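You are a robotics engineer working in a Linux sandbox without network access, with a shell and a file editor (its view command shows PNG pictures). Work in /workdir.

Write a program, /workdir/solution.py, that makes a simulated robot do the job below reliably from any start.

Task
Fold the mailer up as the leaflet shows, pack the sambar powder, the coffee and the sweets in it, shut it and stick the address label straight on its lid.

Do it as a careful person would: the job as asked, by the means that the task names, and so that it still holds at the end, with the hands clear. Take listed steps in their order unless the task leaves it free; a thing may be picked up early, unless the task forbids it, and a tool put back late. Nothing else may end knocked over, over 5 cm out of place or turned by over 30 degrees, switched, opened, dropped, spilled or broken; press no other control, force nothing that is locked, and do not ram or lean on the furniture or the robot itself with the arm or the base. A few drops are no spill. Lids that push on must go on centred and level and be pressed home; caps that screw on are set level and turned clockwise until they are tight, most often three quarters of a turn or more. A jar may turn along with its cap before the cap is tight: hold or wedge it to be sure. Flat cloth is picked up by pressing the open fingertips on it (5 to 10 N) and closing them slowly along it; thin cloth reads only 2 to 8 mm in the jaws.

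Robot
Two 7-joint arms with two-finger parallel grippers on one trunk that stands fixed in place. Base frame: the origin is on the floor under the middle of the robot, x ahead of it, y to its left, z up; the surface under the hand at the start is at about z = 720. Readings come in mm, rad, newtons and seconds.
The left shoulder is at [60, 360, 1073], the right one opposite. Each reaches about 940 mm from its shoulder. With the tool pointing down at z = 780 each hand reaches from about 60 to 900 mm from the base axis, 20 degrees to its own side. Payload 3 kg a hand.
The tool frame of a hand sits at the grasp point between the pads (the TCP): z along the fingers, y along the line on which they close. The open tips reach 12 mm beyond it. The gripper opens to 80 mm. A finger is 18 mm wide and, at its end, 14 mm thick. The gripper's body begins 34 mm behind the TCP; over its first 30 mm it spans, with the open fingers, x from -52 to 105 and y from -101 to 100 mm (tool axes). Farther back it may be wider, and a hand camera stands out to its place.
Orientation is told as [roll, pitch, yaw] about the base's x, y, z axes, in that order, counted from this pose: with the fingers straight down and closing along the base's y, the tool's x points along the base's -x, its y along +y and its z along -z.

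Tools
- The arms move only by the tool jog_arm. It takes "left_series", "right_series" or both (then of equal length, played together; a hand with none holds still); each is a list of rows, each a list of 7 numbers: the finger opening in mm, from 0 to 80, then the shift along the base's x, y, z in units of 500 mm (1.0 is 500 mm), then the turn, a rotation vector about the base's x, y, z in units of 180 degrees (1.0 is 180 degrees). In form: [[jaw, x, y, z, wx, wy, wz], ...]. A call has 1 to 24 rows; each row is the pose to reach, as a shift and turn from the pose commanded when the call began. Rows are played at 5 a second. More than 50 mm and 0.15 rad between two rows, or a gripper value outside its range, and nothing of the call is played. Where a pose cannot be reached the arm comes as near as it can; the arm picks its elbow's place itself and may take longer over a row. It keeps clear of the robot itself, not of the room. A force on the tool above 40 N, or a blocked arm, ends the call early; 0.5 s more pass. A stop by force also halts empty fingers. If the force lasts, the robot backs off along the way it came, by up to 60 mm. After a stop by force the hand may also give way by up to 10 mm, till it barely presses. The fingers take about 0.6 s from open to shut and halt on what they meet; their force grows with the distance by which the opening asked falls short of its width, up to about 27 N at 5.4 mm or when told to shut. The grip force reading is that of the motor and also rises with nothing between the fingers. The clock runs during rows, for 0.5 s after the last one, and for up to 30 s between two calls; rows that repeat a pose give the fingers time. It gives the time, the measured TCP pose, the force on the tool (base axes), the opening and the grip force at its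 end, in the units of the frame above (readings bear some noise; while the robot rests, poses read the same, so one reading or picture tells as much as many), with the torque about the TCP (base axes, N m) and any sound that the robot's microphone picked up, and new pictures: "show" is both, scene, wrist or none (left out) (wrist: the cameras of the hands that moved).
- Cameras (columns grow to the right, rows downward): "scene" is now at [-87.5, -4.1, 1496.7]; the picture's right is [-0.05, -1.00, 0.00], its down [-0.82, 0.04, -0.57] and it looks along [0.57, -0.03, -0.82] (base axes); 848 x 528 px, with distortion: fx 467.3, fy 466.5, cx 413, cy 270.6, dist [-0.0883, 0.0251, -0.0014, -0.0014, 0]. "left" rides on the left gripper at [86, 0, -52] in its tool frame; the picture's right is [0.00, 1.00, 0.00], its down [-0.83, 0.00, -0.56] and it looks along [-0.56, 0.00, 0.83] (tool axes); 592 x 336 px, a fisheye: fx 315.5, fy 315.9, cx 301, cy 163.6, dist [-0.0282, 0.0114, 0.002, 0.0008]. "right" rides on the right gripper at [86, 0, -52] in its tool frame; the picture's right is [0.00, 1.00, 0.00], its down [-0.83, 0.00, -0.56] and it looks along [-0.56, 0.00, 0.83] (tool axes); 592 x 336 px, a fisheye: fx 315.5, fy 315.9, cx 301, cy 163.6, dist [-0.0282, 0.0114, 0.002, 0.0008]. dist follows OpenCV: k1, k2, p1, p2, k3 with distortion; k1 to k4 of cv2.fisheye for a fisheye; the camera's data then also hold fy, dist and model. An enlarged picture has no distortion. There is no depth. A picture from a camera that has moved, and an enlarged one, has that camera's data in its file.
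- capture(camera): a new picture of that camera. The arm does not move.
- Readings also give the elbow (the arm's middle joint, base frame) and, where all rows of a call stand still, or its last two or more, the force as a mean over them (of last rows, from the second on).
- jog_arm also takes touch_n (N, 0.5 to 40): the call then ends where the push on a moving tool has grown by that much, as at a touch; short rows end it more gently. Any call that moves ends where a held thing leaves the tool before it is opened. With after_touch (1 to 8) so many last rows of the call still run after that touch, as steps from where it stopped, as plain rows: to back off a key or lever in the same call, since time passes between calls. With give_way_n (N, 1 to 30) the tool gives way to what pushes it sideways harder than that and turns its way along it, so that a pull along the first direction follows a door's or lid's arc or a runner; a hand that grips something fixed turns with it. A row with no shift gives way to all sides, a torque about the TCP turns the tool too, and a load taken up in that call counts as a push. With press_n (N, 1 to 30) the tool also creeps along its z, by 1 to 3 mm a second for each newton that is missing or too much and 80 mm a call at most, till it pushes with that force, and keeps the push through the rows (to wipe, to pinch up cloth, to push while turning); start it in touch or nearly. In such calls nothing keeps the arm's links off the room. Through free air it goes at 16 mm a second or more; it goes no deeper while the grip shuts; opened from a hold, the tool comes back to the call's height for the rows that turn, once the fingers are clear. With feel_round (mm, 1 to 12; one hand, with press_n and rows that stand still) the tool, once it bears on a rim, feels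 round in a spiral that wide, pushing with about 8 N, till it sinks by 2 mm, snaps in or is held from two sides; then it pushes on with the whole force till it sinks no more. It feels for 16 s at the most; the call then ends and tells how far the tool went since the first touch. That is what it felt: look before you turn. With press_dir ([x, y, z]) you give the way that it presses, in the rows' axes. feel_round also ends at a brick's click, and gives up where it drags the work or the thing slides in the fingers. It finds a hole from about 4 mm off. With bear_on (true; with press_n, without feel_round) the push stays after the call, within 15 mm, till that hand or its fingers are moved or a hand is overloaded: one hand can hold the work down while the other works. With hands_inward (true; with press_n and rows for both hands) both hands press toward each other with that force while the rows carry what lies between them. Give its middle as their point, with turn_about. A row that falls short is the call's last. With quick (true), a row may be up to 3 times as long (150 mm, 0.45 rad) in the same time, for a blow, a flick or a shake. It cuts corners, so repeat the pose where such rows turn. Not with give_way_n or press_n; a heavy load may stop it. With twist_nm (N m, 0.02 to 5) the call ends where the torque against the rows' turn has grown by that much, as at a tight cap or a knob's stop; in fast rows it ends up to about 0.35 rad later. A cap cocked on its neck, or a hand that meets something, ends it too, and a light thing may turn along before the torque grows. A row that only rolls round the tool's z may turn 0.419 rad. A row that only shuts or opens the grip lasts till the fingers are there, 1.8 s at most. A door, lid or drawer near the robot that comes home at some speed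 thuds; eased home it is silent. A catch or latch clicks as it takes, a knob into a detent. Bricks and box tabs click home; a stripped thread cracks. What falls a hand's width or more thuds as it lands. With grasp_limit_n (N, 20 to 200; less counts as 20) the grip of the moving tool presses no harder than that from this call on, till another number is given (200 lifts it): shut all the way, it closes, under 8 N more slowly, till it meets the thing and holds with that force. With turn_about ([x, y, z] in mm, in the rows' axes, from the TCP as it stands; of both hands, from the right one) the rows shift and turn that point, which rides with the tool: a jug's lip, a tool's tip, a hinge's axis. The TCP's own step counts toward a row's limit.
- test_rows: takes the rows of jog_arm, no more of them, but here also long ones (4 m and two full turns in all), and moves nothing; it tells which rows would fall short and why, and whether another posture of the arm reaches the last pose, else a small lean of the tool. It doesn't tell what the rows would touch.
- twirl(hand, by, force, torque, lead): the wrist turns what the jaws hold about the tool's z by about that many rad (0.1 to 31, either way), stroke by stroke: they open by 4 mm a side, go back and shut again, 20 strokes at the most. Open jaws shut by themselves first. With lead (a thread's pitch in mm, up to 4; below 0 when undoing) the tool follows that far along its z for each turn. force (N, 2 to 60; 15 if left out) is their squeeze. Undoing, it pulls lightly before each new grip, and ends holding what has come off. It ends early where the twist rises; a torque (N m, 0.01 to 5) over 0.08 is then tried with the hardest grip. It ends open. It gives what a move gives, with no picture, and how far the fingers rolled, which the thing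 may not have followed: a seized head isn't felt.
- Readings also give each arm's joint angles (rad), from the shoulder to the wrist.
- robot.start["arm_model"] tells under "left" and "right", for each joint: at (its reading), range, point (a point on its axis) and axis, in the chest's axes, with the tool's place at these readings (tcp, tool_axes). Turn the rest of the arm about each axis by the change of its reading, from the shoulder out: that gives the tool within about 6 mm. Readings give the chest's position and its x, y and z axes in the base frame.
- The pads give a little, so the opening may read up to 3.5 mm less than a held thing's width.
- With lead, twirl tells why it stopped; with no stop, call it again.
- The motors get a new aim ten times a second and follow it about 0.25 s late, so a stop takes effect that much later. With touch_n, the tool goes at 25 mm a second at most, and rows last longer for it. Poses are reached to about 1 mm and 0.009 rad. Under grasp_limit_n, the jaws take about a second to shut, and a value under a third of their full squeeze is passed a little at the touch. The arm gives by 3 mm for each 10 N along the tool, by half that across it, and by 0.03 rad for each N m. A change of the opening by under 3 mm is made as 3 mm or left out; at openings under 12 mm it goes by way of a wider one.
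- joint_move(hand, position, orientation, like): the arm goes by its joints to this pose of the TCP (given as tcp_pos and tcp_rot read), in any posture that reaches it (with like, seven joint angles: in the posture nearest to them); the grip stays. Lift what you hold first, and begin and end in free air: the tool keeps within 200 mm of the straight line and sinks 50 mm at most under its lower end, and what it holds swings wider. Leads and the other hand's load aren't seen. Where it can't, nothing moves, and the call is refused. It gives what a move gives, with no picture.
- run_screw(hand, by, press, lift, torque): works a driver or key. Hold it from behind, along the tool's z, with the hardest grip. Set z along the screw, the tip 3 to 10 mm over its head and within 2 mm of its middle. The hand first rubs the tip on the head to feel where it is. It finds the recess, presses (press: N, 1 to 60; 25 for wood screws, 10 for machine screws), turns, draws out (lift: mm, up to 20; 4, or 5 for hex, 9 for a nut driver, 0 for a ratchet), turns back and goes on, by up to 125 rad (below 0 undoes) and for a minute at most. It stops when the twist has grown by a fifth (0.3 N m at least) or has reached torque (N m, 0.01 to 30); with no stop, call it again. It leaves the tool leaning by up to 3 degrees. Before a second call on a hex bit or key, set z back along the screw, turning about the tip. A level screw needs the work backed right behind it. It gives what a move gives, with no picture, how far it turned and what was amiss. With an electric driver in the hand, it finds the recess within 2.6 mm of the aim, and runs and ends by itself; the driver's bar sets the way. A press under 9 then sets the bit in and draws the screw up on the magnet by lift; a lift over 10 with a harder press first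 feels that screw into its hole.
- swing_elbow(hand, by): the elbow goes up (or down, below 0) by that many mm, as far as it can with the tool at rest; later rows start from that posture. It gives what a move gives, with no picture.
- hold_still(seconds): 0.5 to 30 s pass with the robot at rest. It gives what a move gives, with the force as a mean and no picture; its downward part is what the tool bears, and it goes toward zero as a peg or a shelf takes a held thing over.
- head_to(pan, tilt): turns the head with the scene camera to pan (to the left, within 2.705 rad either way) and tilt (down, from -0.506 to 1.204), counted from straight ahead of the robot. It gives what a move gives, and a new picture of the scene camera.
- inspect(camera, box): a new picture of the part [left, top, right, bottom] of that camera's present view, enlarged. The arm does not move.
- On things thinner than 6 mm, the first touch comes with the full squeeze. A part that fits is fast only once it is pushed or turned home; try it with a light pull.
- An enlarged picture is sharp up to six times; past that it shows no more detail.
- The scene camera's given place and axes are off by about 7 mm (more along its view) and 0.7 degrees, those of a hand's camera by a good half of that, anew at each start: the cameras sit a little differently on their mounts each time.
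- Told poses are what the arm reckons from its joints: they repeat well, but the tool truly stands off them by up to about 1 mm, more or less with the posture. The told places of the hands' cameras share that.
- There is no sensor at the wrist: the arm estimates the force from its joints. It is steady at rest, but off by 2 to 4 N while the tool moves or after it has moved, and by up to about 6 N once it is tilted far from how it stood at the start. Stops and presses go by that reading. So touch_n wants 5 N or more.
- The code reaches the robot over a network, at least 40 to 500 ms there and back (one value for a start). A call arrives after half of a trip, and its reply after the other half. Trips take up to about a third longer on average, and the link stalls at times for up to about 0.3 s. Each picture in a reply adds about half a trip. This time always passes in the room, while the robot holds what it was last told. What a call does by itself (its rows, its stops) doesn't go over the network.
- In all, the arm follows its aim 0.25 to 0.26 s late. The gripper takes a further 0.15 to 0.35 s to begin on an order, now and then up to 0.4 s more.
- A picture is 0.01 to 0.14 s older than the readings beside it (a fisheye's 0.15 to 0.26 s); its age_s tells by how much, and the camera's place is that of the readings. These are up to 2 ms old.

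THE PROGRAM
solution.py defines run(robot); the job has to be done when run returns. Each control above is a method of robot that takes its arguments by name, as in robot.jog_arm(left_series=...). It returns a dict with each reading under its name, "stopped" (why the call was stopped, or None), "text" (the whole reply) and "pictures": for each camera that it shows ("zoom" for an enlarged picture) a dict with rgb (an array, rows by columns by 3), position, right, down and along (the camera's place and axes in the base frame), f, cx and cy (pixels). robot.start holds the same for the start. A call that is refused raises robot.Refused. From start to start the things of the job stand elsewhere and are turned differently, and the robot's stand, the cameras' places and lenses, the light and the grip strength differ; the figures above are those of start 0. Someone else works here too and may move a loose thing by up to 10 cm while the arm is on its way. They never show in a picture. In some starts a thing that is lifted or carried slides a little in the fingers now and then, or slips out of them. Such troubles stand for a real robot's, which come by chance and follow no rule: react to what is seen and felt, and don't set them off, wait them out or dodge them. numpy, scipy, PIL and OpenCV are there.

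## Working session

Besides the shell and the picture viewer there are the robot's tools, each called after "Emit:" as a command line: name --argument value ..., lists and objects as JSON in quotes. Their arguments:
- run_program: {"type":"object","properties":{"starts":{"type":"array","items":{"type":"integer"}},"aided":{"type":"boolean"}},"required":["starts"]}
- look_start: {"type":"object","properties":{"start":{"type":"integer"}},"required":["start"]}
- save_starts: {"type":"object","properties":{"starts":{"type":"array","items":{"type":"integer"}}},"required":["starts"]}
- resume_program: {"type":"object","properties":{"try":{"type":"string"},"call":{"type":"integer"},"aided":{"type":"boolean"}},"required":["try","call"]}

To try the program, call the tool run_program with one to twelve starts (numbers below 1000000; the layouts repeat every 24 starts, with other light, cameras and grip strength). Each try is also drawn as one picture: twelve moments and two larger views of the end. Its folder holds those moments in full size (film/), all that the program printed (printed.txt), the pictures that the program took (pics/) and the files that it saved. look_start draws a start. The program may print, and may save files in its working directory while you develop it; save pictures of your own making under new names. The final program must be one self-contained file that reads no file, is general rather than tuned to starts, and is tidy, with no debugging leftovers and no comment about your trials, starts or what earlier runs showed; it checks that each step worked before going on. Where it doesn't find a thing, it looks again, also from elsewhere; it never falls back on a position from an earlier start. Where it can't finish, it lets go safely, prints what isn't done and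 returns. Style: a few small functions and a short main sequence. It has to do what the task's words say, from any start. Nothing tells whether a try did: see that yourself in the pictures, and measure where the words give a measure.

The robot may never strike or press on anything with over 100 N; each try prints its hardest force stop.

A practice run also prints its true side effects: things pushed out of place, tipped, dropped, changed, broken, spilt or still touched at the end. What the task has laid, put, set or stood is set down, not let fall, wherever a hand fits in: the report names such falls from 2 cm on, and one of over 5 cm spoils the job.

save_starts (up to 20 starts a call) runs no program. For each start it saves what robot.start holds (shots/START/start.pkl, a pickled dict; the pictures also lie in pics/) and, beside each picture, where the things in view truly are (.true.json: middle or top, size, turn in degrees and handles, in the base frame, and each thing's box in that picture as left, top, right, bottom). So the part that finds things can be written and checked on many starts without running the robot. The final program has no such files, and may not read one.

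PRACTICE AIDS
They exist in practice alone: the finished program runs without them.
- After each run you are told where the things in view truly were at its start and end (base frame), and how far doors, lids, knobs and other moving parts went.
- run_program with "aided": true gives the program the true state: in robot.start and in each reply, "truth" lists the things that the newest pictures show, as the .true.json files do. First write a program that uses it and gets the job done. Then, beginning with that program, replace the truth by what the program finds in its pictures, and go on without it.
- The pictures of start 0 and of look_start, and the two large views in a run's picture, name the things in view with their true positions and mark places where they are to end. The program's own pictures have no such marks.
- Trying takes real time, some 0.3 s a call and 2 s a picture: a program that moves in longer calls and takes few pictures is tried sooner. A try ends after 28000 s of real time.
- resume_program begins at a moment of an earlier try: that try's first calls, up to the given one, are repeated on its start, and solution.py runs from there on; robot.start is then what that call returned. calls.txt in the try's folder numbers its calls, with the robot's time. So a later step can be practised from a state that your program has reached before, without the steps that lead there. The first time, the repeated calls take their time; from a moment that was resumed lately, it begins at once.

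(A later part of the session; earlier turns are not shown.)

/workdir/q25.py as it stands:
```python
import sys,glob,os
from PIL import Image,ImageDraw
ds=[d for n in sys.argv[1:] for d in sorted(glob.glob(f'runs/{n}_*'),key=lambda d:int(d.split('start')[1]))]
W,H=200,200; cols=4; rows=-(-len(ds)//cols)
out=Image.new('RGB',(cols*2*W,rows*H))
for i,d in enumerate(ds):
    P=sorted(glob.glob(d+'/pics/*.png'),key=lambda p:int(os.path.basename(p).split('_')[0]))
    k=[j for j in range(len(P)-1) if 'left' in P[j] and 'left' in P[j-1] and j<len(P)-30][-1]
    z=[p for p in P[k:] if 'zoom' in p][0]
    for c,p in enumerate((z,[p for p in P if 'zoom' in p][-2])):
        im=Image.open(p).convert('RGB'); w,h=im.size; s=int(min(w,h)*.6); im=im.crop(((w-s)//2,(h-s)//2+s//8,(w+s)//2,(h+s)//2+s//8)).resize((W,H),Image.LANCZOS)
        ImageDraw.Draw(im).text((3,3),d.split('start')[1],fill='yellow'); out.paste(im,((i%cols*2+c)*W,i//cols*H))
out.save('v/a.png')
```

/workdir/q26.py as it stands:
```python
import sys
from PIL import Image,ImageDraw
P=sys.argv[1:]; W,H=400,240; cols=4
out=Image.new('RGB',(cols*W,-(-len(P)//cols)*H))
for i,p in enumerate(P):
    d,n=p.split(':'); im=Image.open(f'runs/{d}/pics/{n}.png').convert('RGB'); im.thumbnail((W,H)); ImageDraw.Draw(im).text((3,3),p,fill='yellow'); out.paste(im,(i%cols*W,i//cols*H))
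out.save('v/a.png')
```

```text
truly, parts that move: mailer left inner wall turns from 90 (shut) to 0 (open) degrees: 0 at the start, 0 to 103.6 on the way, 90.8 at the end; mailer right front ear turns from 90 (shut) to 0 (open) degrees: -0 at the start, -0 to 153.7 on the way, 89.5 at the end; mailer right outer wall turns from 90 (shut) to 0 (open) degrees: -0 at the start, -0.1 to 90.4 on the way, 89.6 at the end; mailer right wall top turns from 90 (shut) to 0 (open) degrees: 0 at the start, -0.2 to 98.6 on the way, 89.3 at the end; mailer right inner wall turns from 90 (shut) to 0 (open) degrees: 0 at the start, -0.2 to 103.5 on the way, 90.1 at the end; mailer left wall top turns from 90 (shut) to 0 (open) degrees: 0 at the start, -0.3 to 94 on the way, 88.6 at the end; mailer front wall turns from 90 (shut) to 0 (open) degrees: 0 at the start, 0 to 134.1 on the way, 89.4 at the end; mailer right back ear turns from 90 (shut) to 0 (open) degrees: 0 at the start, -19.5 to 157.4 on the way, 89.5 at the end
Could not pack the sambar powder: the carton has not come into the box
The mailer is folded, packed, shut and labelled.

start 500011: the program ran to its end; ended at 971 s after 533 calls; force stops 0; side effects: none; picture: runs/098_start500011/film.png
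truly, at the start (base frame, mm): mailer middle [452.0, -110.0, 721.0], turned -128.0 degrees; sambar powder middle [320.0, 299.0, 738.0], turned -105.0 degrees; mailer inside top [456.0, -112.0, 723.0], turned -128.0 degrees; coffee middle [403.0, 282.0, 738.0], turned -101.0 degrees; sweets middle [487.0, 266.0, 738.0], turned -97.0 degrees; address label middle [355.0, -465.0, 795.0], turned -60.0 degrees; mailer right lid wing middle [525.0, -302.0, 721.0], turned to 0.0 degrees (shut 90.0, open 0.0); mailer lid middle [591.0, -217.0, 721.0], turned to -0.0 degrees (shut 90.0, open 0.0); mailer back wall middle [522.0, -164.0, 721.0], turned to -0.0 degrees (shut 90.0, open 0.0); mailer right back ear middle [451.0, -253.0, 721.0], turned to 0.0 degrees (shut 90.0, open 0.0); mailer tuck flap middle [657.0, -268.0, 721.0], turned to -0.0 degrees (shut 90.0, open 0.0); mailer left inner wall middle [577.0, 51.0, 721.0], turned to 0.0 degrees (shut 90.0, open 0.0); mailer left lid wing middle [657.0, -132.0, 721.0], turned to 0.0 degrees (shut 90.0, open 0.0); mailer right outer wall middle [374.0, -211.0, 721.0], turned to -0.0 degrees (shut 90.0, open 0.0); mailer left wall top middle [554.0, 21.0, 721.0], turned to 0.0 degrees (shut 90.0, open 0.0); mailer left back ear middle [591.0, -73.0, 721.0], turned to 0.0 degrees (shut 90.0, open 0.0)
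truly, at the end (base frame, mm): mailer middle [509.0, -29.0, 721.0], turned -91.0 degrees; address label middle [508.0, -47.0, 790.0], turned -91.0 degrees; mailer left wall top middle [511.0, 61.0, 791.0], turned to 88.9 degrees (shut 90.0, open 0.0); mailer left outer wall middle [511.0, 64.0, 756.0], turned to 89.6 degrees (shut 90.0, open 0.0); mailer left front ear middle [481.0, 61.0, 755.0], turned to 89.5 degrees (shut 90.0, open 0.0); mailer left inner wall middle [511.0, 57.0, 757.0], turned to 90.5 degrees (shut 90.0, open 0.0); mailer left lid wing middle [513.0, 51.0, 763.0], turned to 94.5 degrees (shut 90.0, open 0.0); mailer right wall top middle [507.0, -119.0, 791.0], turned to 89.1 degrees (shut 90.0, open 0.0); parcel goods board middle [403.0, 282.0, 724.0], turned -101.0 degrees; mailer right outer wall middle [507.0, -123.0, 756.0], turned to 89.6 degrees (shut 90.0, open 0.0); mailer right front ear middle [477.0, -119.0, 755.0], turned to 89.5 degrees (shut 90.0, open 0.0); mailer right inner wall middle [507.0, -116.0, 757.0], turned to 90.3 degrees (shut 90.0, open 0.0); mailer right lid wing middle [509.0, -109.0, 763.0], turned to 94.5 degrees (shut 90.0, open 0.0); label feeder middle [390.0, -445.0, 757.0], turned -60.0 degrees; mailer lid middle [509.0, -29.0, 788.0], turned to 91.5 degrees (shut 90.0, open 0.0); mailer front wall middle [455.0, -28.0, 756.0], turned to 89.4 degrees (shut 90.0, open 0.0)
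truly, parts that move: mailer right lid wing turns from 90 (shut) to 0 (open) degrees: 0 at the start, 0 to 160.3 on the way, 94.5 at the end; mailer lid turns from 90 (shut) to 0 (open) degrees: -0 at the start, -1.4 to 91.5 on the way, 91.5 at the end; mailer back wall turns from 90 (shut) to 0 (open) degrees: -0 at the start, -0 to 145.2 on the way, 91 at the end; mailer right back ear turns from 90 (shut) to 0 (open) degrees: 0 at the start, -20.4 to 155.1 on the way, 89.5 at the end; mailer tuck flap turns from 90 (shut) to 0 (open) degrees: -0 at the start, -0 to 118.1 on the way, 88.1 at the end; mailer left inner wall turns from 90 (shut) to 0 (open) degrees: 0 at the start, 0 to 101.3 on the way, 90.5 at the end; mailer left lid wing turns from 90 (shut) to 0 (open) degrees: 0 at the start, 0 to 159.8 on the way, 94.5 at the end; mailer right outer wall turns from 90 (shut) to 0 (open) degrees: -0 at the start, -0.2 to 90.4 on the way, 89.6 at the end
The mailer is folded, packed, shut and labelled.

start 500014: the program ran to its end; ended at 1066 s after 563 calls; force stops 0; side effects: none; picture: runs/098_start500014/film.png
truly, at the start (base frame, mm): mailer middle [405.0, -48.0, 721.0], turned -101.0 degrees; sambar powder middle [558.0, 227.0, 738.0], turned 26.0 degrees; mailer inside top [409.0, -48.0, 723.0], turned -101.0 degrees; coffee middle [516.0, 301.0, 738.0], turned 30.0 degrees; sweets middle [474.0, 375.0, 738.0], turned 34.0 degrees; address label middle [384.0, -483.0, 795.0], turned -125.0 degrees; parcel goods board middle [516.0, 301.0, 724.0], turned 30.0 degrees; mailer left inner wall middle [443.0, 152.0, 721.0], turned to 0.0 degrees (shut 90.0, open 0.0); mailer left wall top middle [436.0, 115.0, 721.0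], turned to 0.0 degrees (shut 90.0, open 0.0); mailer right lid wing middle [557.0, -186.0, 721.0], turned to 0.0 degrees (shut 90.0, open 0.0); mailer right back ear middle [469.0, -176.0, 721.0], turned to 0.0 degrees (shut 90.0, open 0.0); mailer left outer wall middle [429.0, 78.0, 721.0], turned to -0.0 degrees (shut 90.0, open 0.0); mailer lid middle [577.0, -81.0, 721.0], turned to -0.0 degrees (shut 90.0, open 0.0); mailer back wall middle [492.0, -64.0, 721.0], turned to -0.0 degrees (shut 90.0, open 0.0); mailer right outer wall middle [381.0, -173.0, 721.0], turned to -0.0 degrees (shut 90.0, open 0.0); mailer right wall top middle [374.0, -211.0, 721.0], turned to 0.0 degrees (shut 90.0, open 0.0)
truly, at the end (base frame, mm): mailer middle [514.0, -58.0, 721.0], turned -90.0 degrees; address label middle [512.0, -77.0, 790.0], turned -89.0 degrees; mailer left wall top middle [513.0, 32.0, 791.0], turned to 88.3 degrees (shut 90.0, open 0.0); mailer left outer wall middle [513.0, 35.0, 756.0], turned to 89.6 degrees (shut 90.0, open 0.0); mailer left front ear middle [483.0, 32.0, 755.0], turned to 89.5 degrees (shut 90.0, open 0.0); mailer left inner wall middle [513.0, 28.0, 757.0], turned to 91.1 degrees (shut 90.0, open 0.0); mailer left lid wing middle [515.0, 22.0, 763.0], turned to 94.1 degrees (shut 90.0, open 0.0); mailer right wall top middle [514.0, -149.0, 791.0], turned to 89.0 degrees (shut 90.0, open 0.0); mailer right outer wall middle [514.0, -152.0, 756.0], turned to 89.6 degrees (shut 90.0, open 0.0); mailer right front ear middle [484.0, -149.0, 755.0], turned to 89.5 degrees (shut 90.0, open 0.0); mailer right inner wall middle [514.0, -145.0, 757.0], turned to 90.4 degrees (shut 90.0, open 0.0); mailer right lid wing middle [516.0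, -139.0, 763.0], turned to 93.8 degrees (shut 90.0, open 0.0); parcel goods board middle [517.0, 301.0, 724.0], turned 30.0 degrees; mailer lid middle [514.0, -58.0, 788.0], turned to 91.5 degrees (shut 90.0, open 0.0); label feeder middle [417.0, -507.0, 757.0], turned -125.0 degrees; mailer front wall middle [459.0, -59.0, 756.0], turned to 89.4 degrees (shut 90.0, open 0.0)
truly, parts that move: mailer left inner wall turns from 90 (shut) to 0 (open) degrees: 0 at the start, 0 to 102.9 on the way, 91.1 at the end; mailer left wall top turns from 90 (shut) to 0 (open) degrees: 0 at the start, -0.3 to 97.6 on the way, 88.3 at the end; mailer right lid wing turns from 90 (shut) to 0 (open) degrees: 0 at the start, 0 to 159.1 on the way, 93.8 at the end; mailer right back ear turns from 90 (shut) to 0 (open) degrees: 0 at the start, -21.4 to 155.8 on the way, 89.5 at the end; mailer left outer wall turns from 90 (shut) to 0 (open) degrees: -0 at the start, -0 to 90.4 on the way, 89.6 at the end; mailer lid turns from 90 (shut) to 0 (open) degrees: -0 at the start, -1.8 to 91.5 on the way, 91.5 at the end; mailer back wall turns from 90 (shut) to 0 (open) degrees: -0 at the start, -0 to 145.6 on the way, 91 at the end; mailer right outer wall turns from 90 (shut) to 0 (open) degrees: -0 at the start, -0.6 to 90.4 on the way, 89.6 at the end
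Could not pack the sweets: the carton is not in the jaws
The mailer is folded, packed, shut and labelled.

start 500013: the program ran to its end; ended at 1151 s after 528 calls; force stops 0; side effects: none; picture: runs/098_start500013/film.png
truly, at the start (base frame, mm): mailer middle [413.0, 192.0, 721.0], turned -110.0 degrees; sambar powder middle [498.0, 663.0, 738.0], turned -128.0 degrees; mailer inside top [417.0, 191.0, 723.0], turned -110.0 degrees; coffee middle [568.0, 615.0, 738.0], turned -124.0 degrees; sweets middle [638.0, 567.0, 738.0], turned -120.0 degrees; address label middle [406.0, -154.0, 795.0], turned -86.0 degrees; mailer right lid wing middle [540.0, 31.0, 721.0], turned to 0.0 degrees (shut 90.0, open 0.0); mailer tuck flap middle [656.0, 103.0, 721.0], turned to -0.0 degrees (shut 90.0, open 0.0); mailer lid middle [578.0, 131.0, 721.0], turned to -0.0 degrees (shut 90.0, open 0.0); mailer right back ear middle [455.0, 55.0, 721.0], turned to 0.0 degrees (shut 90.0, open 0.0); label feeder middle [447.0, -152.0, 757.0], turned -86.0 degrees; mailer back wall middle [496.0, 161.0, 721.0], turned to -0.0 degrees (shut 90.0, open 0.0); mailer left lid wing middle [614.0, 232.0, 721.0], turned to 0.0 degrees (shut 90.0, open 0.0); mailer right outer wall middle [369.0, 72.0, 721.0], turned to -0.0 degrees (shut 90.0, open 0.0); mailer right wall top middle [356.0, 36.0, 721.0], turned to 0.0 degrees (shut 90.0, open 0.0); mailer right inner wall middle [343.0, 1.0, 721.0], turned to 0.0 degrees (shut 90.0, open 0.0)
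truly, at the end (base frame, mm): mailer middle [490.0, 110.0, 721.0], turned -95.0 degrees; address label middle [488.0, 92.0, 790.0], turned -93.0 degrees; label feeder middle [447.0, -152.0, 757.0], turned -86.0 degrees; mailer left wall top middle [498.0, 200.0, 791.0], turned to 88.8 degrees (shut 90.0, open 0.0); mailer left outer wall middle [498.0, 204.0, 756.0], turned to 89.6 degrees (shut 90.0, open 0.0); mailer left front ear middle [467.0, 203.0, 755.0], turned to 89.5 degrees (shut 90.0, open 0.0); mailer left inner wall middle [497.0, 197.0, 757.0], turned to 90.6 degrees (shut 90.0, open 0.0); mailer left lid wing middle [499.0, 190.0, 763.0], turned to 94.4 degrees (shut 90.0, open 0.0); mailer right wall top middle [483.0, 21.0, 791.0], turned to 87.8 degrees (shut 90.0, open 0.0); mailer right outer wall middle [482.0, 17.0, 756.0], turned to 89.6 degrees (shut 90.0, open 0.0); mailer right front ear middle [452.0, 23.0, 755.0], turned to 89.5 degrees (shut 90.0, open 0.0); mailer right inner wall middle [483.0, 24.0, 757.0], turned to 91.6 degrees (shut 90.0, open 0.0); mailer right lid wing middle [485.0, 30.0, 763.0], turned to 93.8 degrees (shut 90.0, open 0.0); mailer lid middle [491.0, 110.0, 788.0], turned to 91.5 degrees (shut 90.0, open 0.0); mailer front wall middle [436.0, 115.0, 756.0], turned to 89.3 degrees (shut 90.0, open 0.0); mailer tuck flap middle [439.0, 115.0, 755.0], turned to 88.1 degrees (shut 90.0, open 0.0)
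truly, parts that move: mailer right lid wing turns from 90 (shut) to 0 (open) degrees: 0 at the start, 0 to 159.8 on the way, 93.8 at the end; mailer tuck flap turns from 90 (shut) to 0 (open) degrees: -0 at the start, -0 to 117.3 on the way, 88.1 at the end; mailer lid turns from 90 (shut) to 0 (open) degrees: -0 at the start, -1.6 to 91.5 on the way, 91.5 at the end; mailer right back ear turns from 90 (shut) to 0 (open) degrees: 0 at the start, -19.4 to 157.3 on the way, 89.5 at the end; mailer back wall turns from 90 (shut) to 0 (open) degrees: -0 at the start, -0.1 to 144.8 on the way, 91 at the end; mailer left lid wing turns from 90 (shut) to 0 (open) degrees: 0 at the start, 0 to 161.9 on the way, 94.4 at the end; mailer right outer wall turns from 90 (shut) to 0 (open) degrees: -0 at the start, -0 to 90.4 on the way, 89.6 at the end; mailer right wall top turns from 90 (shut) to 0 (open) degrees: 0 at the start, 0 to 98.4 on the way, 87.8 at the end
The mailer is folded, packed, shut and labelled.

start 499994: the program ran to its end; ended at 1146 s after 589 calls; force stops 1, the hardest at 40 N; side effects: none; picture: runs/098_start499994/film.png
truly, at the start (base frame, mm): mailer middle [481.0, 63.0, 721.0], turned -83.0 degrees; sambar powder middle [364.0, 361.0, 738.0], turned 4.0 degrees; mailer inside top [485.0, 63.0, 723.0], turned -83.0 degrees; coffee middle [353.0, 446.0, 738.0], turned 8.0 degrees; sweets middle [342.0, 530.0, 738.0], turned 12.0 degrees; address label middle [490.0, -301.0, 795.0], turned -78.0 degrees; parcel goods board middle [353.0, 446.0, 724.0], turned 8.0 degrees; mailer right outer wall middle [496.0, -64.0, 721.0], turned to -0.0 degrees (shut 90.0, open 0.0); mailer right wall top middle [500.0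, -102.0, 721.0], turned to 0.0 degrees (shut 90.0, open 0.0); mailer right front ear middle [408.0, -60.0, 721.0], turned to -0.0 degrees (shut 90.0, open 0.0); mailer right inner wall middle [504.0, -139.0, 721.0], turned to 0.0 degrees (shut 90.0, open 0.0); mailer right back ear middle [581.0, -40.0, 721.0], turned to 0.0 degrees (shut 90.0, open 0.0); mailer left inner wall middle [458.0, 264.0, 721.0], turned to 0.0 degrees (shut 90.0, open 0.0); mailer front wall middle [393.0, 53.0, 721.0], turned to 0.0 degrees (shut 90.0, open 0.0); mailer back wall middle [569.0, 73.0, 721.0], turned to -0.0 degrees (shut 90.0, open 0.0); mailer left wall top middle [462.0, 227.0, 721.0], turned to 0.0 degrees (shut 90.0, open 0.0)
truly, at the end (base frame, mm): mailer middle [510.0, -1.0, 721.0], turned -92.0 degrees; address label middle [508.0, -20.0, 790.0], turned -91.0 degrees; label feeder middle [530.0, -292.0, 757.0], turned -78.0 degrees; mailer left wall top middle [514.0, 89.0, 791.0], turned to 88.7 degrees (shut 90.0, open 0.0); mailer left outer wall middle [514.0, 92.0, 756.0], turned to 89.6 degrees (shut 90.0, open 0.0); mailer left front ear middle [483.0, 90.0, 755.0], turned to 89.5 degrees (shut 90.0, open 0.0); mailer left inner wall middle [514.0, 85.0, 757.0], turned to 90.7 degrees (shut 90.0, open 0.0); mailer left lid wing middle [515.0, 79.0, 763.0], turned to 93.9 degrees (shut 90.0, open 0.0); mailer right wall top middle [506.0, -91.0, 791.0], turned to 87.5 degrees (shut 90.0, open 0.0); mailer right outer wall middle [506.0, -94.0, 756.0], turned to 89.6 degrees (shut 90.0, open 0.0); mailer right front ear middle [476.0, -90.0, 755.0], turned to 89.5 degrees (shut 90.0, open 0.0); mailer right inner wall middle [506.0, -87.0, 757.0], turned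 to 91.9 degrees (shut 90.0, open 0.0); mailer right lid wing middle [508.0, -82.0, 763.0], turned to 93.2 degrees (shut 90.0, open 0.0); mailer lid middle [510.0, -1.0, 788.0], turned to 91.5 degrees (shut 90.0, open 0.0); mailer front wall middle [456.0, 1.0, 756.0], turned to 89.4 degrees (shut 90.0, open 0.0); mailer tuck flap middle [459.0, 1.0, 755.0], turned to 88.1 degrees (shut 90.0, open 0.0)
truly, parts that move: mailer right outer wall turns from 90 (shut) to 0 (open) degrees: -0 at the start, -1.6 to 90.4 on the way, 89.6 at the end; mailer right wall top turns from 90 (shut) to 0 (open) degrees: 0 at the start, 0 to 99.3 on the way, 87.5 at the end; mailer right front ear turns from 90 (shut) to 0 (open) degrees: -0 at the start, -0 to 150.4 on the way, 89.5 at the end; mailer right inner wall turns from 90 (shut) to 0 (open) degrees: 0 at the start, 0 to 105.1 on the way, 91.9 at the end; mailer right back ear turns from 90 (shut) to 0 (open) degrees: 0 at the start, -19.9 to 157.4 on the way, 89.5 at the end; mailer left inner wall turns from 90 (shut) to 0 (open) degrees: 0 at the start, 0 to 105.1 on the way, 90.7 at the end; mailer front wall turns from 90 (shut) to 0 (open) degrees: 0 at the start, 0 to 133.4 on the way, 89.4 at the end; mailer back wall turns from 90 (shut) to 0 (open) degrees: -0 at the start, -0.1 to 145 on the way, 91 at the end
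Could not fold the front wall: the mailer has moved
Could not fold the back wall: out of reach, approached as far as the arm can: row 4 (row 4: the arm is stretched; short by 20.0 mm and 0.052 rad)
The mailer is folded, packed, shut and labelled.

start 500001: the program ran to its end; ended at 1031 s after 528 calls; force stops 0; side effects: none; picture: runs/098_start500001/film.png
truly, at the start (base frame, mm): mailer middle [430.0, 29.0, 721.0], turned -124.0 degrees; sambar powder middle [374.0, 379.0, 738.0], turned -27.0 degrees; mailer inside top [433.0, 27.0, 723.0], turned -124.0 degrees; coffee middle [407.0, 458.0, 738.0], turned -23.0 degrees; sweets middle [440.0, 536.0, 738.0], turned -19.0 degrees; address label middle [410.0, -296.0, 795.0], turned -67.0 degrees; parcel goods board middle [407.0, 458.0, 724.0], turned -23.0 degrees; mailer back wall middle [503.0, -21.0, 721.0], turned to -0.0 degrees (shut 90.0, open 0.0); mailer left back ear middle [566.0, 74.0, 721.0], turned to 0.0 degrees (shut 90.0, open 0.0); mailer lid middle [575.0, -69.0, 721.0], turned to -0.0 degrees (shut 90.0, open 0.0); mailer left outer wall middle [502.0, 135.0, 721.0], turned to -0.0 degrees (shut 90.0, open 0.0); mailer right back ear middle [438.0, -114.0, 721.0], turned to 0.0 degrees (shut 90.0, open 0.0); mailer front wall middle [357.0, 79.0, 721.0], turned to 0.0 degrees (shut 90.0, open 0.0); mailer left lid wing middle [635.0, 20.0, 721.0], turned to 0.0 degrees (shut 90.0, open 0.0); mailer right outer wall middle [358.0, -77.0, 721.0], turned to -0.0 degrees (shut 90.0, open 0.0); mailer left wall top middle [523.0, 166.0, 721.0], turned to 0.0 degrees (shut 90.0, open 0.0)
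truly, at the end (base frame, mm): mailer middle [509.0, 0.0, 721.0], turned -92.0 degrees; address label middle [508.0, -18.0, 790.0], turned -92.0 degrees; label feeder middle [447.0, -281.0, 757.0], turned -67.0 degrees; mailer left wall top middle [512.0, 90.0, 791.0], turned to 88.8 degrees (shut 90.0, open 0.0); mailer left outer wall middle [512.0, 94.0, 756.0], turned to 89.6 degrees (shut 90.0, open 0.0); mailer left front ear middle [481.0, 91.0, 755.0], turned to 89.5 degrees (shut 90.0, open 0.0); mailer left inner wall middle [512.0, 87.0, 757.0], turned to 90.6 degrees (shut 90.0, open 0.0); mailer left lid wing middle [513.0, 81.0, 763.0], turned to 93.8 degrees (shut 90.0, open 0.0); mailer right wall top middle [507.0, -90.0, 791.0], turned to 88.0 degrees (shut 90.0, open 0.0); mailer right outer wall middle [507.0, -93.0, 756.0], turned to 89.6 degrees (shut 90.0, open 0.0); mailer right front ear middle [477.0, -89.0, 755.0], turned to 89.5 degrees (shut 90.0, open 0.0); mailer right inner wall middle [507.0, -86.0, 757.0], turned to 91.4 degrees (shut 90.0, open 0.0); mailer right lid wing middle [509.0, -80.0, 763.0], turned to 94.6 degrees (shut 90.0, open 0.0); mailer lid middle [510.0, 0.0, 788.0], turned to 91.5 degrees (shut 90.0, open 0.0); mailer front wall middle [455.0, 2.0, 756.0], turned to 89.4 degrees (shut 90.0, open 0.0); mailer tuck flap middle [458.0, 2.0, 755.0], turned to 88.1 degrees (shut 90.0, open 0.0)
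truly, parts that move: mailer back wall turns from 90 (shut) to 0 (open) degrees: -0 at the start, -0 to 145.5 on the way, 91 at the end; mailer left back ear turns from 90 (shut) to 0 (open) degrees: 0 at the start, -21.4 to 145.3 on the way, 89.5 at the end; mailer lid turns from 90 (shut) to 0 (open) degrees: -0 at the start, -1.3 to 91.5 on the way, 91.5 at the end; mailer left outer wall turns from 90 (shut) to 0 (open) degrees: -0 at the start, -0 to 90.4 on the way, 89.6 at the end; mailer right back ear turns from 90 (shut) to 0 (open) degrees: 0 at the start, -21.4 to 157.5 on the way, 89.5 at the end; mailer front wall turns from 90 (shut) to 0 (open) degrees: 0 at the start, 0 to 134.6 on the way, 89.4 at the end; mailer left lid wing turns from 90 (shut) to 0 (open) degrees: 0 at the start, 0 to 158.8 on the way, 93.8 at the end; mailer right outer wall turns from 90 (shut) to 0 (open) degrees: -0 at the start, -0.6 to 90.4 on the way, 89.6 at the end
The mailer is folded, packed, shut and labelled.

start 500004: the program ran to its end; ended at 939 s after 528 calls; force stops 0; side effects: none; picture: runs/098_start500004/film.png
truly, at the start (base frame, mm): mailer middle [479.0, 119.0, 721.0], turned -127.0 degrees; sambar powder middle [390.0, 399.0, 738.0], turned -86.0 degrees; mailer inside top [482.0, 117.0, 723.0], turned -127.0 degrees; coffee middle [474.0, 411.0, 738.0], turned -82.0 degrees; sweets middle [558.0, 422.0, 738.0], turned -78.0 degrees; address label middle [482.0, -289.0, 795.0], turned -61.0 degrees; mailer lid middle [619.0, 13.0, 721.0], turned to -0.0 degrees (shut 90.0, open 0.0); mailer back wall middle [550.0, 66.0, 721.0], turned to -0.0 degrees (shut 90.0, open 0.0); mailer left lid wing middle [684.0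, 99.0, 721.0], turned to 0.0 degrees (shut 90.0, open 0.0); mailer tuck flap middle [685.0, -37.0, 721.0], turned to -0.0 degrees (shut 90.0, open 0.0); mailer left back ear middle [617.0, 157.0, 721.0], turned to 0.0 degrees (shut 90.0, open 0.0); mailer right lid wing middle [553.0, -72.0, 721.0], turned to 0.0 degrees (shut 90.0, open 0.0); mailer right back ear middle [479.0, -24.0, 721.0], turned to 0.0 degrees (shut 90.0, open 0.0); mailer left outer wall middle [557.0, 221.0, 721.0], turned to -0.0 degrees (shut 90.0, open 0.0); mailer right outer wall middle [401.0, 18.0, 721.0], turned to -0.0 degrees (shut 90.0, open 0.0); mailer left wall top middle [580.0, 251.0, 721.0], turned to 0.0 degrees (shut 90.0, open 0.0)
truly, at the end (base frame, mm): mailer middle [499.0, 19.0, 721.0], turned -91.0 degrees; address label middle [497.0, 1.0, 790.0], turned -91.0 degrees; label feeder middle [517.0, -268.0, 757.0], turned -61.0 degrees; mailer left wall top middle [501.0, 109.0, 791.0], turned to 88.6 degrees (shut 90.0, open 0.0); mailer left outer wall middle [501.0, 112.0, 756.0], turned to 89.6 degrees (shut 90.0, open 0.0); mailer left front ear middle [470.0, 109.0, 755.0], turned to 89.5 degrees (shut 90.0, open 0.0); mailer left inner wall middle [501.0, 105.0, 757.0], turned to 90.8 degrees (shut 90.0, open 0.0); mailer left lid wing middle [502.0, 99.0, 763.0], turned to 94.2 degrees (shut 90.0, open 0.0); mailer right wall top middle [497.0, -72.0, 791.0], turned to 88.2 degrees (shut 90.0, open 0.0); mailer right outer wall middle [497.0, -75.0, 756.0], turned to 89.6 degrees (shut 90.0, open 0.0); mailer right front ear middle [466.0, -71.0, 755.0], turned to 89.5 degrees (shut 90.0, open 0.0); mailer right inner wall middle [497.0, -68.0, 757.0],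 turned to 91.2 degrees (shut 90.0, open 0.0); mailer right lid wing middle [499.0, -62.0, 763.0], turned to 93.8 degrees (shut 90.0, open 0.0); mailer lid middle [499.0, 19.0, 788.0], turned to 91.5 degrees (shut 90.0, open 0.0); parcel goods board middle [474.0, 411.0, 724.0], turned -82.0 degrees; mailer front wall middle [444.0, 20.0, 756.0], turned to 89.3 degrees (shut 90.0, open 0.0)
truly, parts that move: mailer lid turns from 90 (shut) to 0 (open) degrees: -0 at the start, -1.5 to 91.5 on the way, 91.5 at the end; mailer back wall turns from 90 (shut) to 0 (open) degrees: -0 at the start, -0 to 145.1 on the way, 91 at the end; mailer left lid wing turns from 90 (shut) to 0 (open) degrees: 0 at the start, 0 to 161.1 on the way, 94.2 at the end; mailer tuck flap turns from 90 (shut) to 0 (open) degrees: -0 at the start, -0 to 117.5 on the way, 88.1 at the end; mailer left back ear turns from 90 (shut) to 0 (open) degrees: 0 at the start, -20.1 to 145.3 on the way, 89.5 at the end; mailer right lid wing turns from 90 (shut) to 0 (open) degrees: 0 at the start, 0 to 161.5 on the way, 93.8 at the end; mailer right back ear turns from 90 (shut) to 0 (open) degrees: 0 at the start, -20.1 to 157.7 on the way, 89.5 at the end; mailer left outer wall turns from 90 (shut) to 0 (open) degrees: -0 at the start, -0 to 90.4 on the way, 89.6 at the end
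The mailer is folded, packed, shut and labelled.
```

```bash
cd /workdir && cmp solution.py final_v3.py && cmp solution.py runs/098_start500005/solution.py && echo same; python3 q25.py 098; for s in 500010 500014; do ls runs/098_start$s/pics | grep png | sort -n | sed -n 90,128p | tr '\n' ' '; echo; done; ls runs/098_start499994/pics | grep png | sort -n | sed -n 12,45p | tr '\n' ' '
```

```text
same
319_right.png 321_left.png 322_zoom.png 333_right.png 335_left.png 336_zoom.png 340_left.png 343_left.png 346_left.png 350_left.png 353_left.png 356_left.png 367_left.png 384_right.png 387_left.png 388_zoom.png 392_left.png 395_left.png 398_left.png 409_left.png 416_right.png 418_left.png 419_zoom.png 423_left.png 426_left.png 429_left.png 432_left.png 436_left.png 447_left.png 454_right.png 456_left.png 457_zoom.png 462_left.png 465_left.png 468_left.png 478_left.png 487_right.png 489_left.png 490_zoom.png 
320_right.png 322_left.png 323_zoom.png 334_right.png 336_left.png 337_zoom.png 341_left.png 344_left.png 347_left.png 358_left.png 365_right.png 367_left.png 368_zoom.png 373_left.png 376_left.png 379_left.png 389_left.png 397_right.png 399_left.png 400_zoom.png 404_left.png 407_left.png 410_left.png 433_right.png 435_left.png 436_zoom.png 441_left.png 444_left.png 447_left.png 457_left.png 466_right.png 468_left.png 469_zoom.png 473_right.png 475_left.png 476_zoom.png 486_right.png 488_left.png 489_zoom.png 
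027_left.png 031_right.png 033_left.png 036_right.png 038_left.png 039_zoom.png 047_right.png 049_left.png 050_zoom.png 061_right.png 063_left.png 064_zoom.png 068_right.png 070_left.png 071_zoom.png 079_right.png 082_left.png 083_zoom.png 094_right.png 096_left.png 097_zoom.png 118_right.png 120_left.png 121_zoom.png 132_right.png 134_left.png 135_zoom.png 146_right.png 148_left.png 149_zoom.png 154_right.png 156_left.png 157_zoom.png 177_right.png 
```

View /workdir/v/a.png

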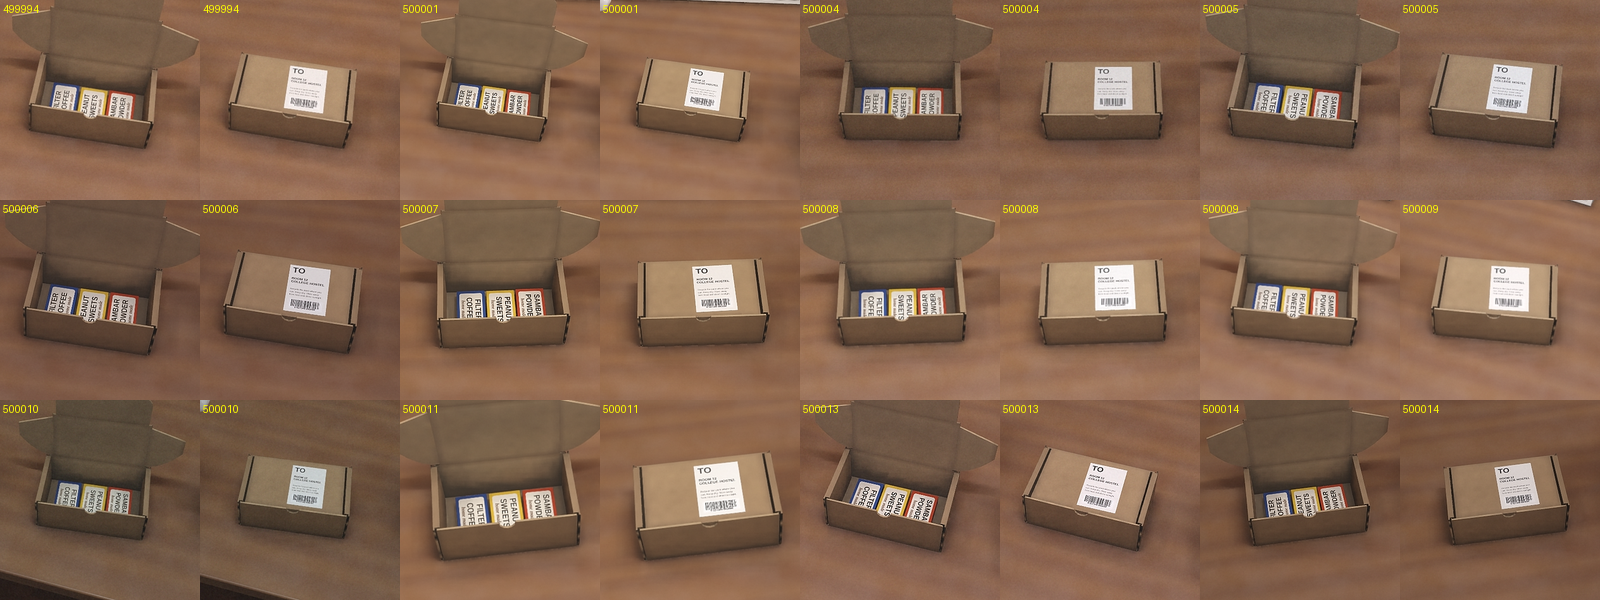

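```bash
cd /workdir && python3 q26.py 098_start500010:{356_left,367_left,388_zoom,392_left} 098_start500014:{404_left,441_left} 098_start499994:{039_zoom,064_zoom}
```

```text
(no output)
```

View /workdir/v/a.png

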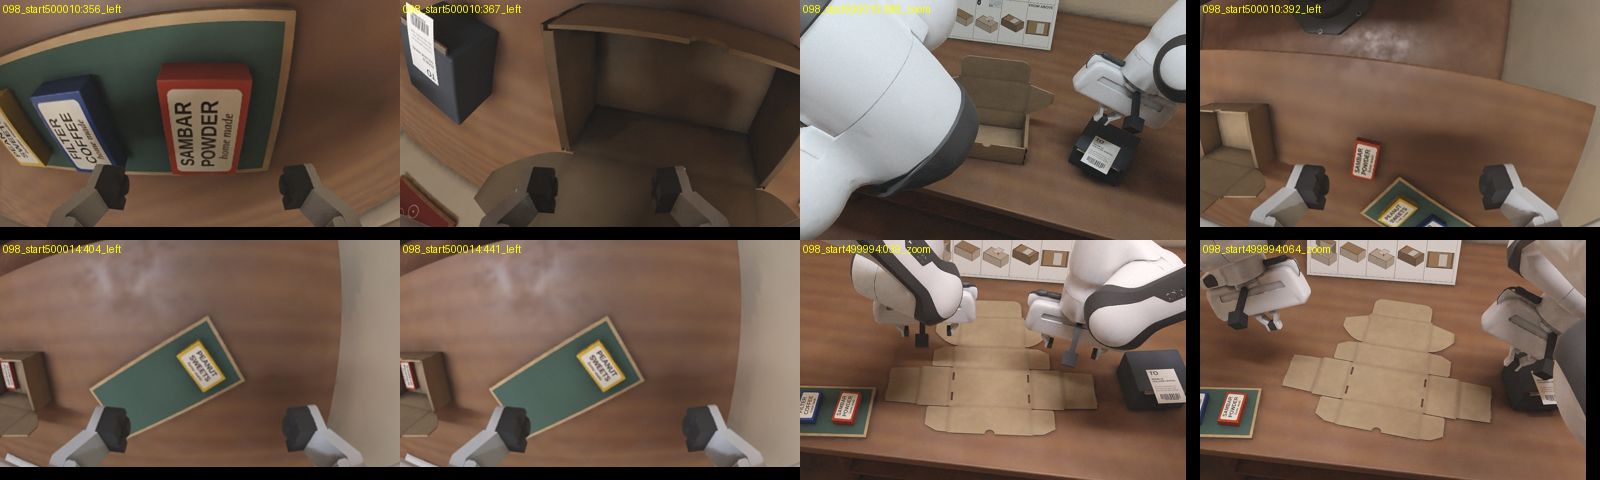

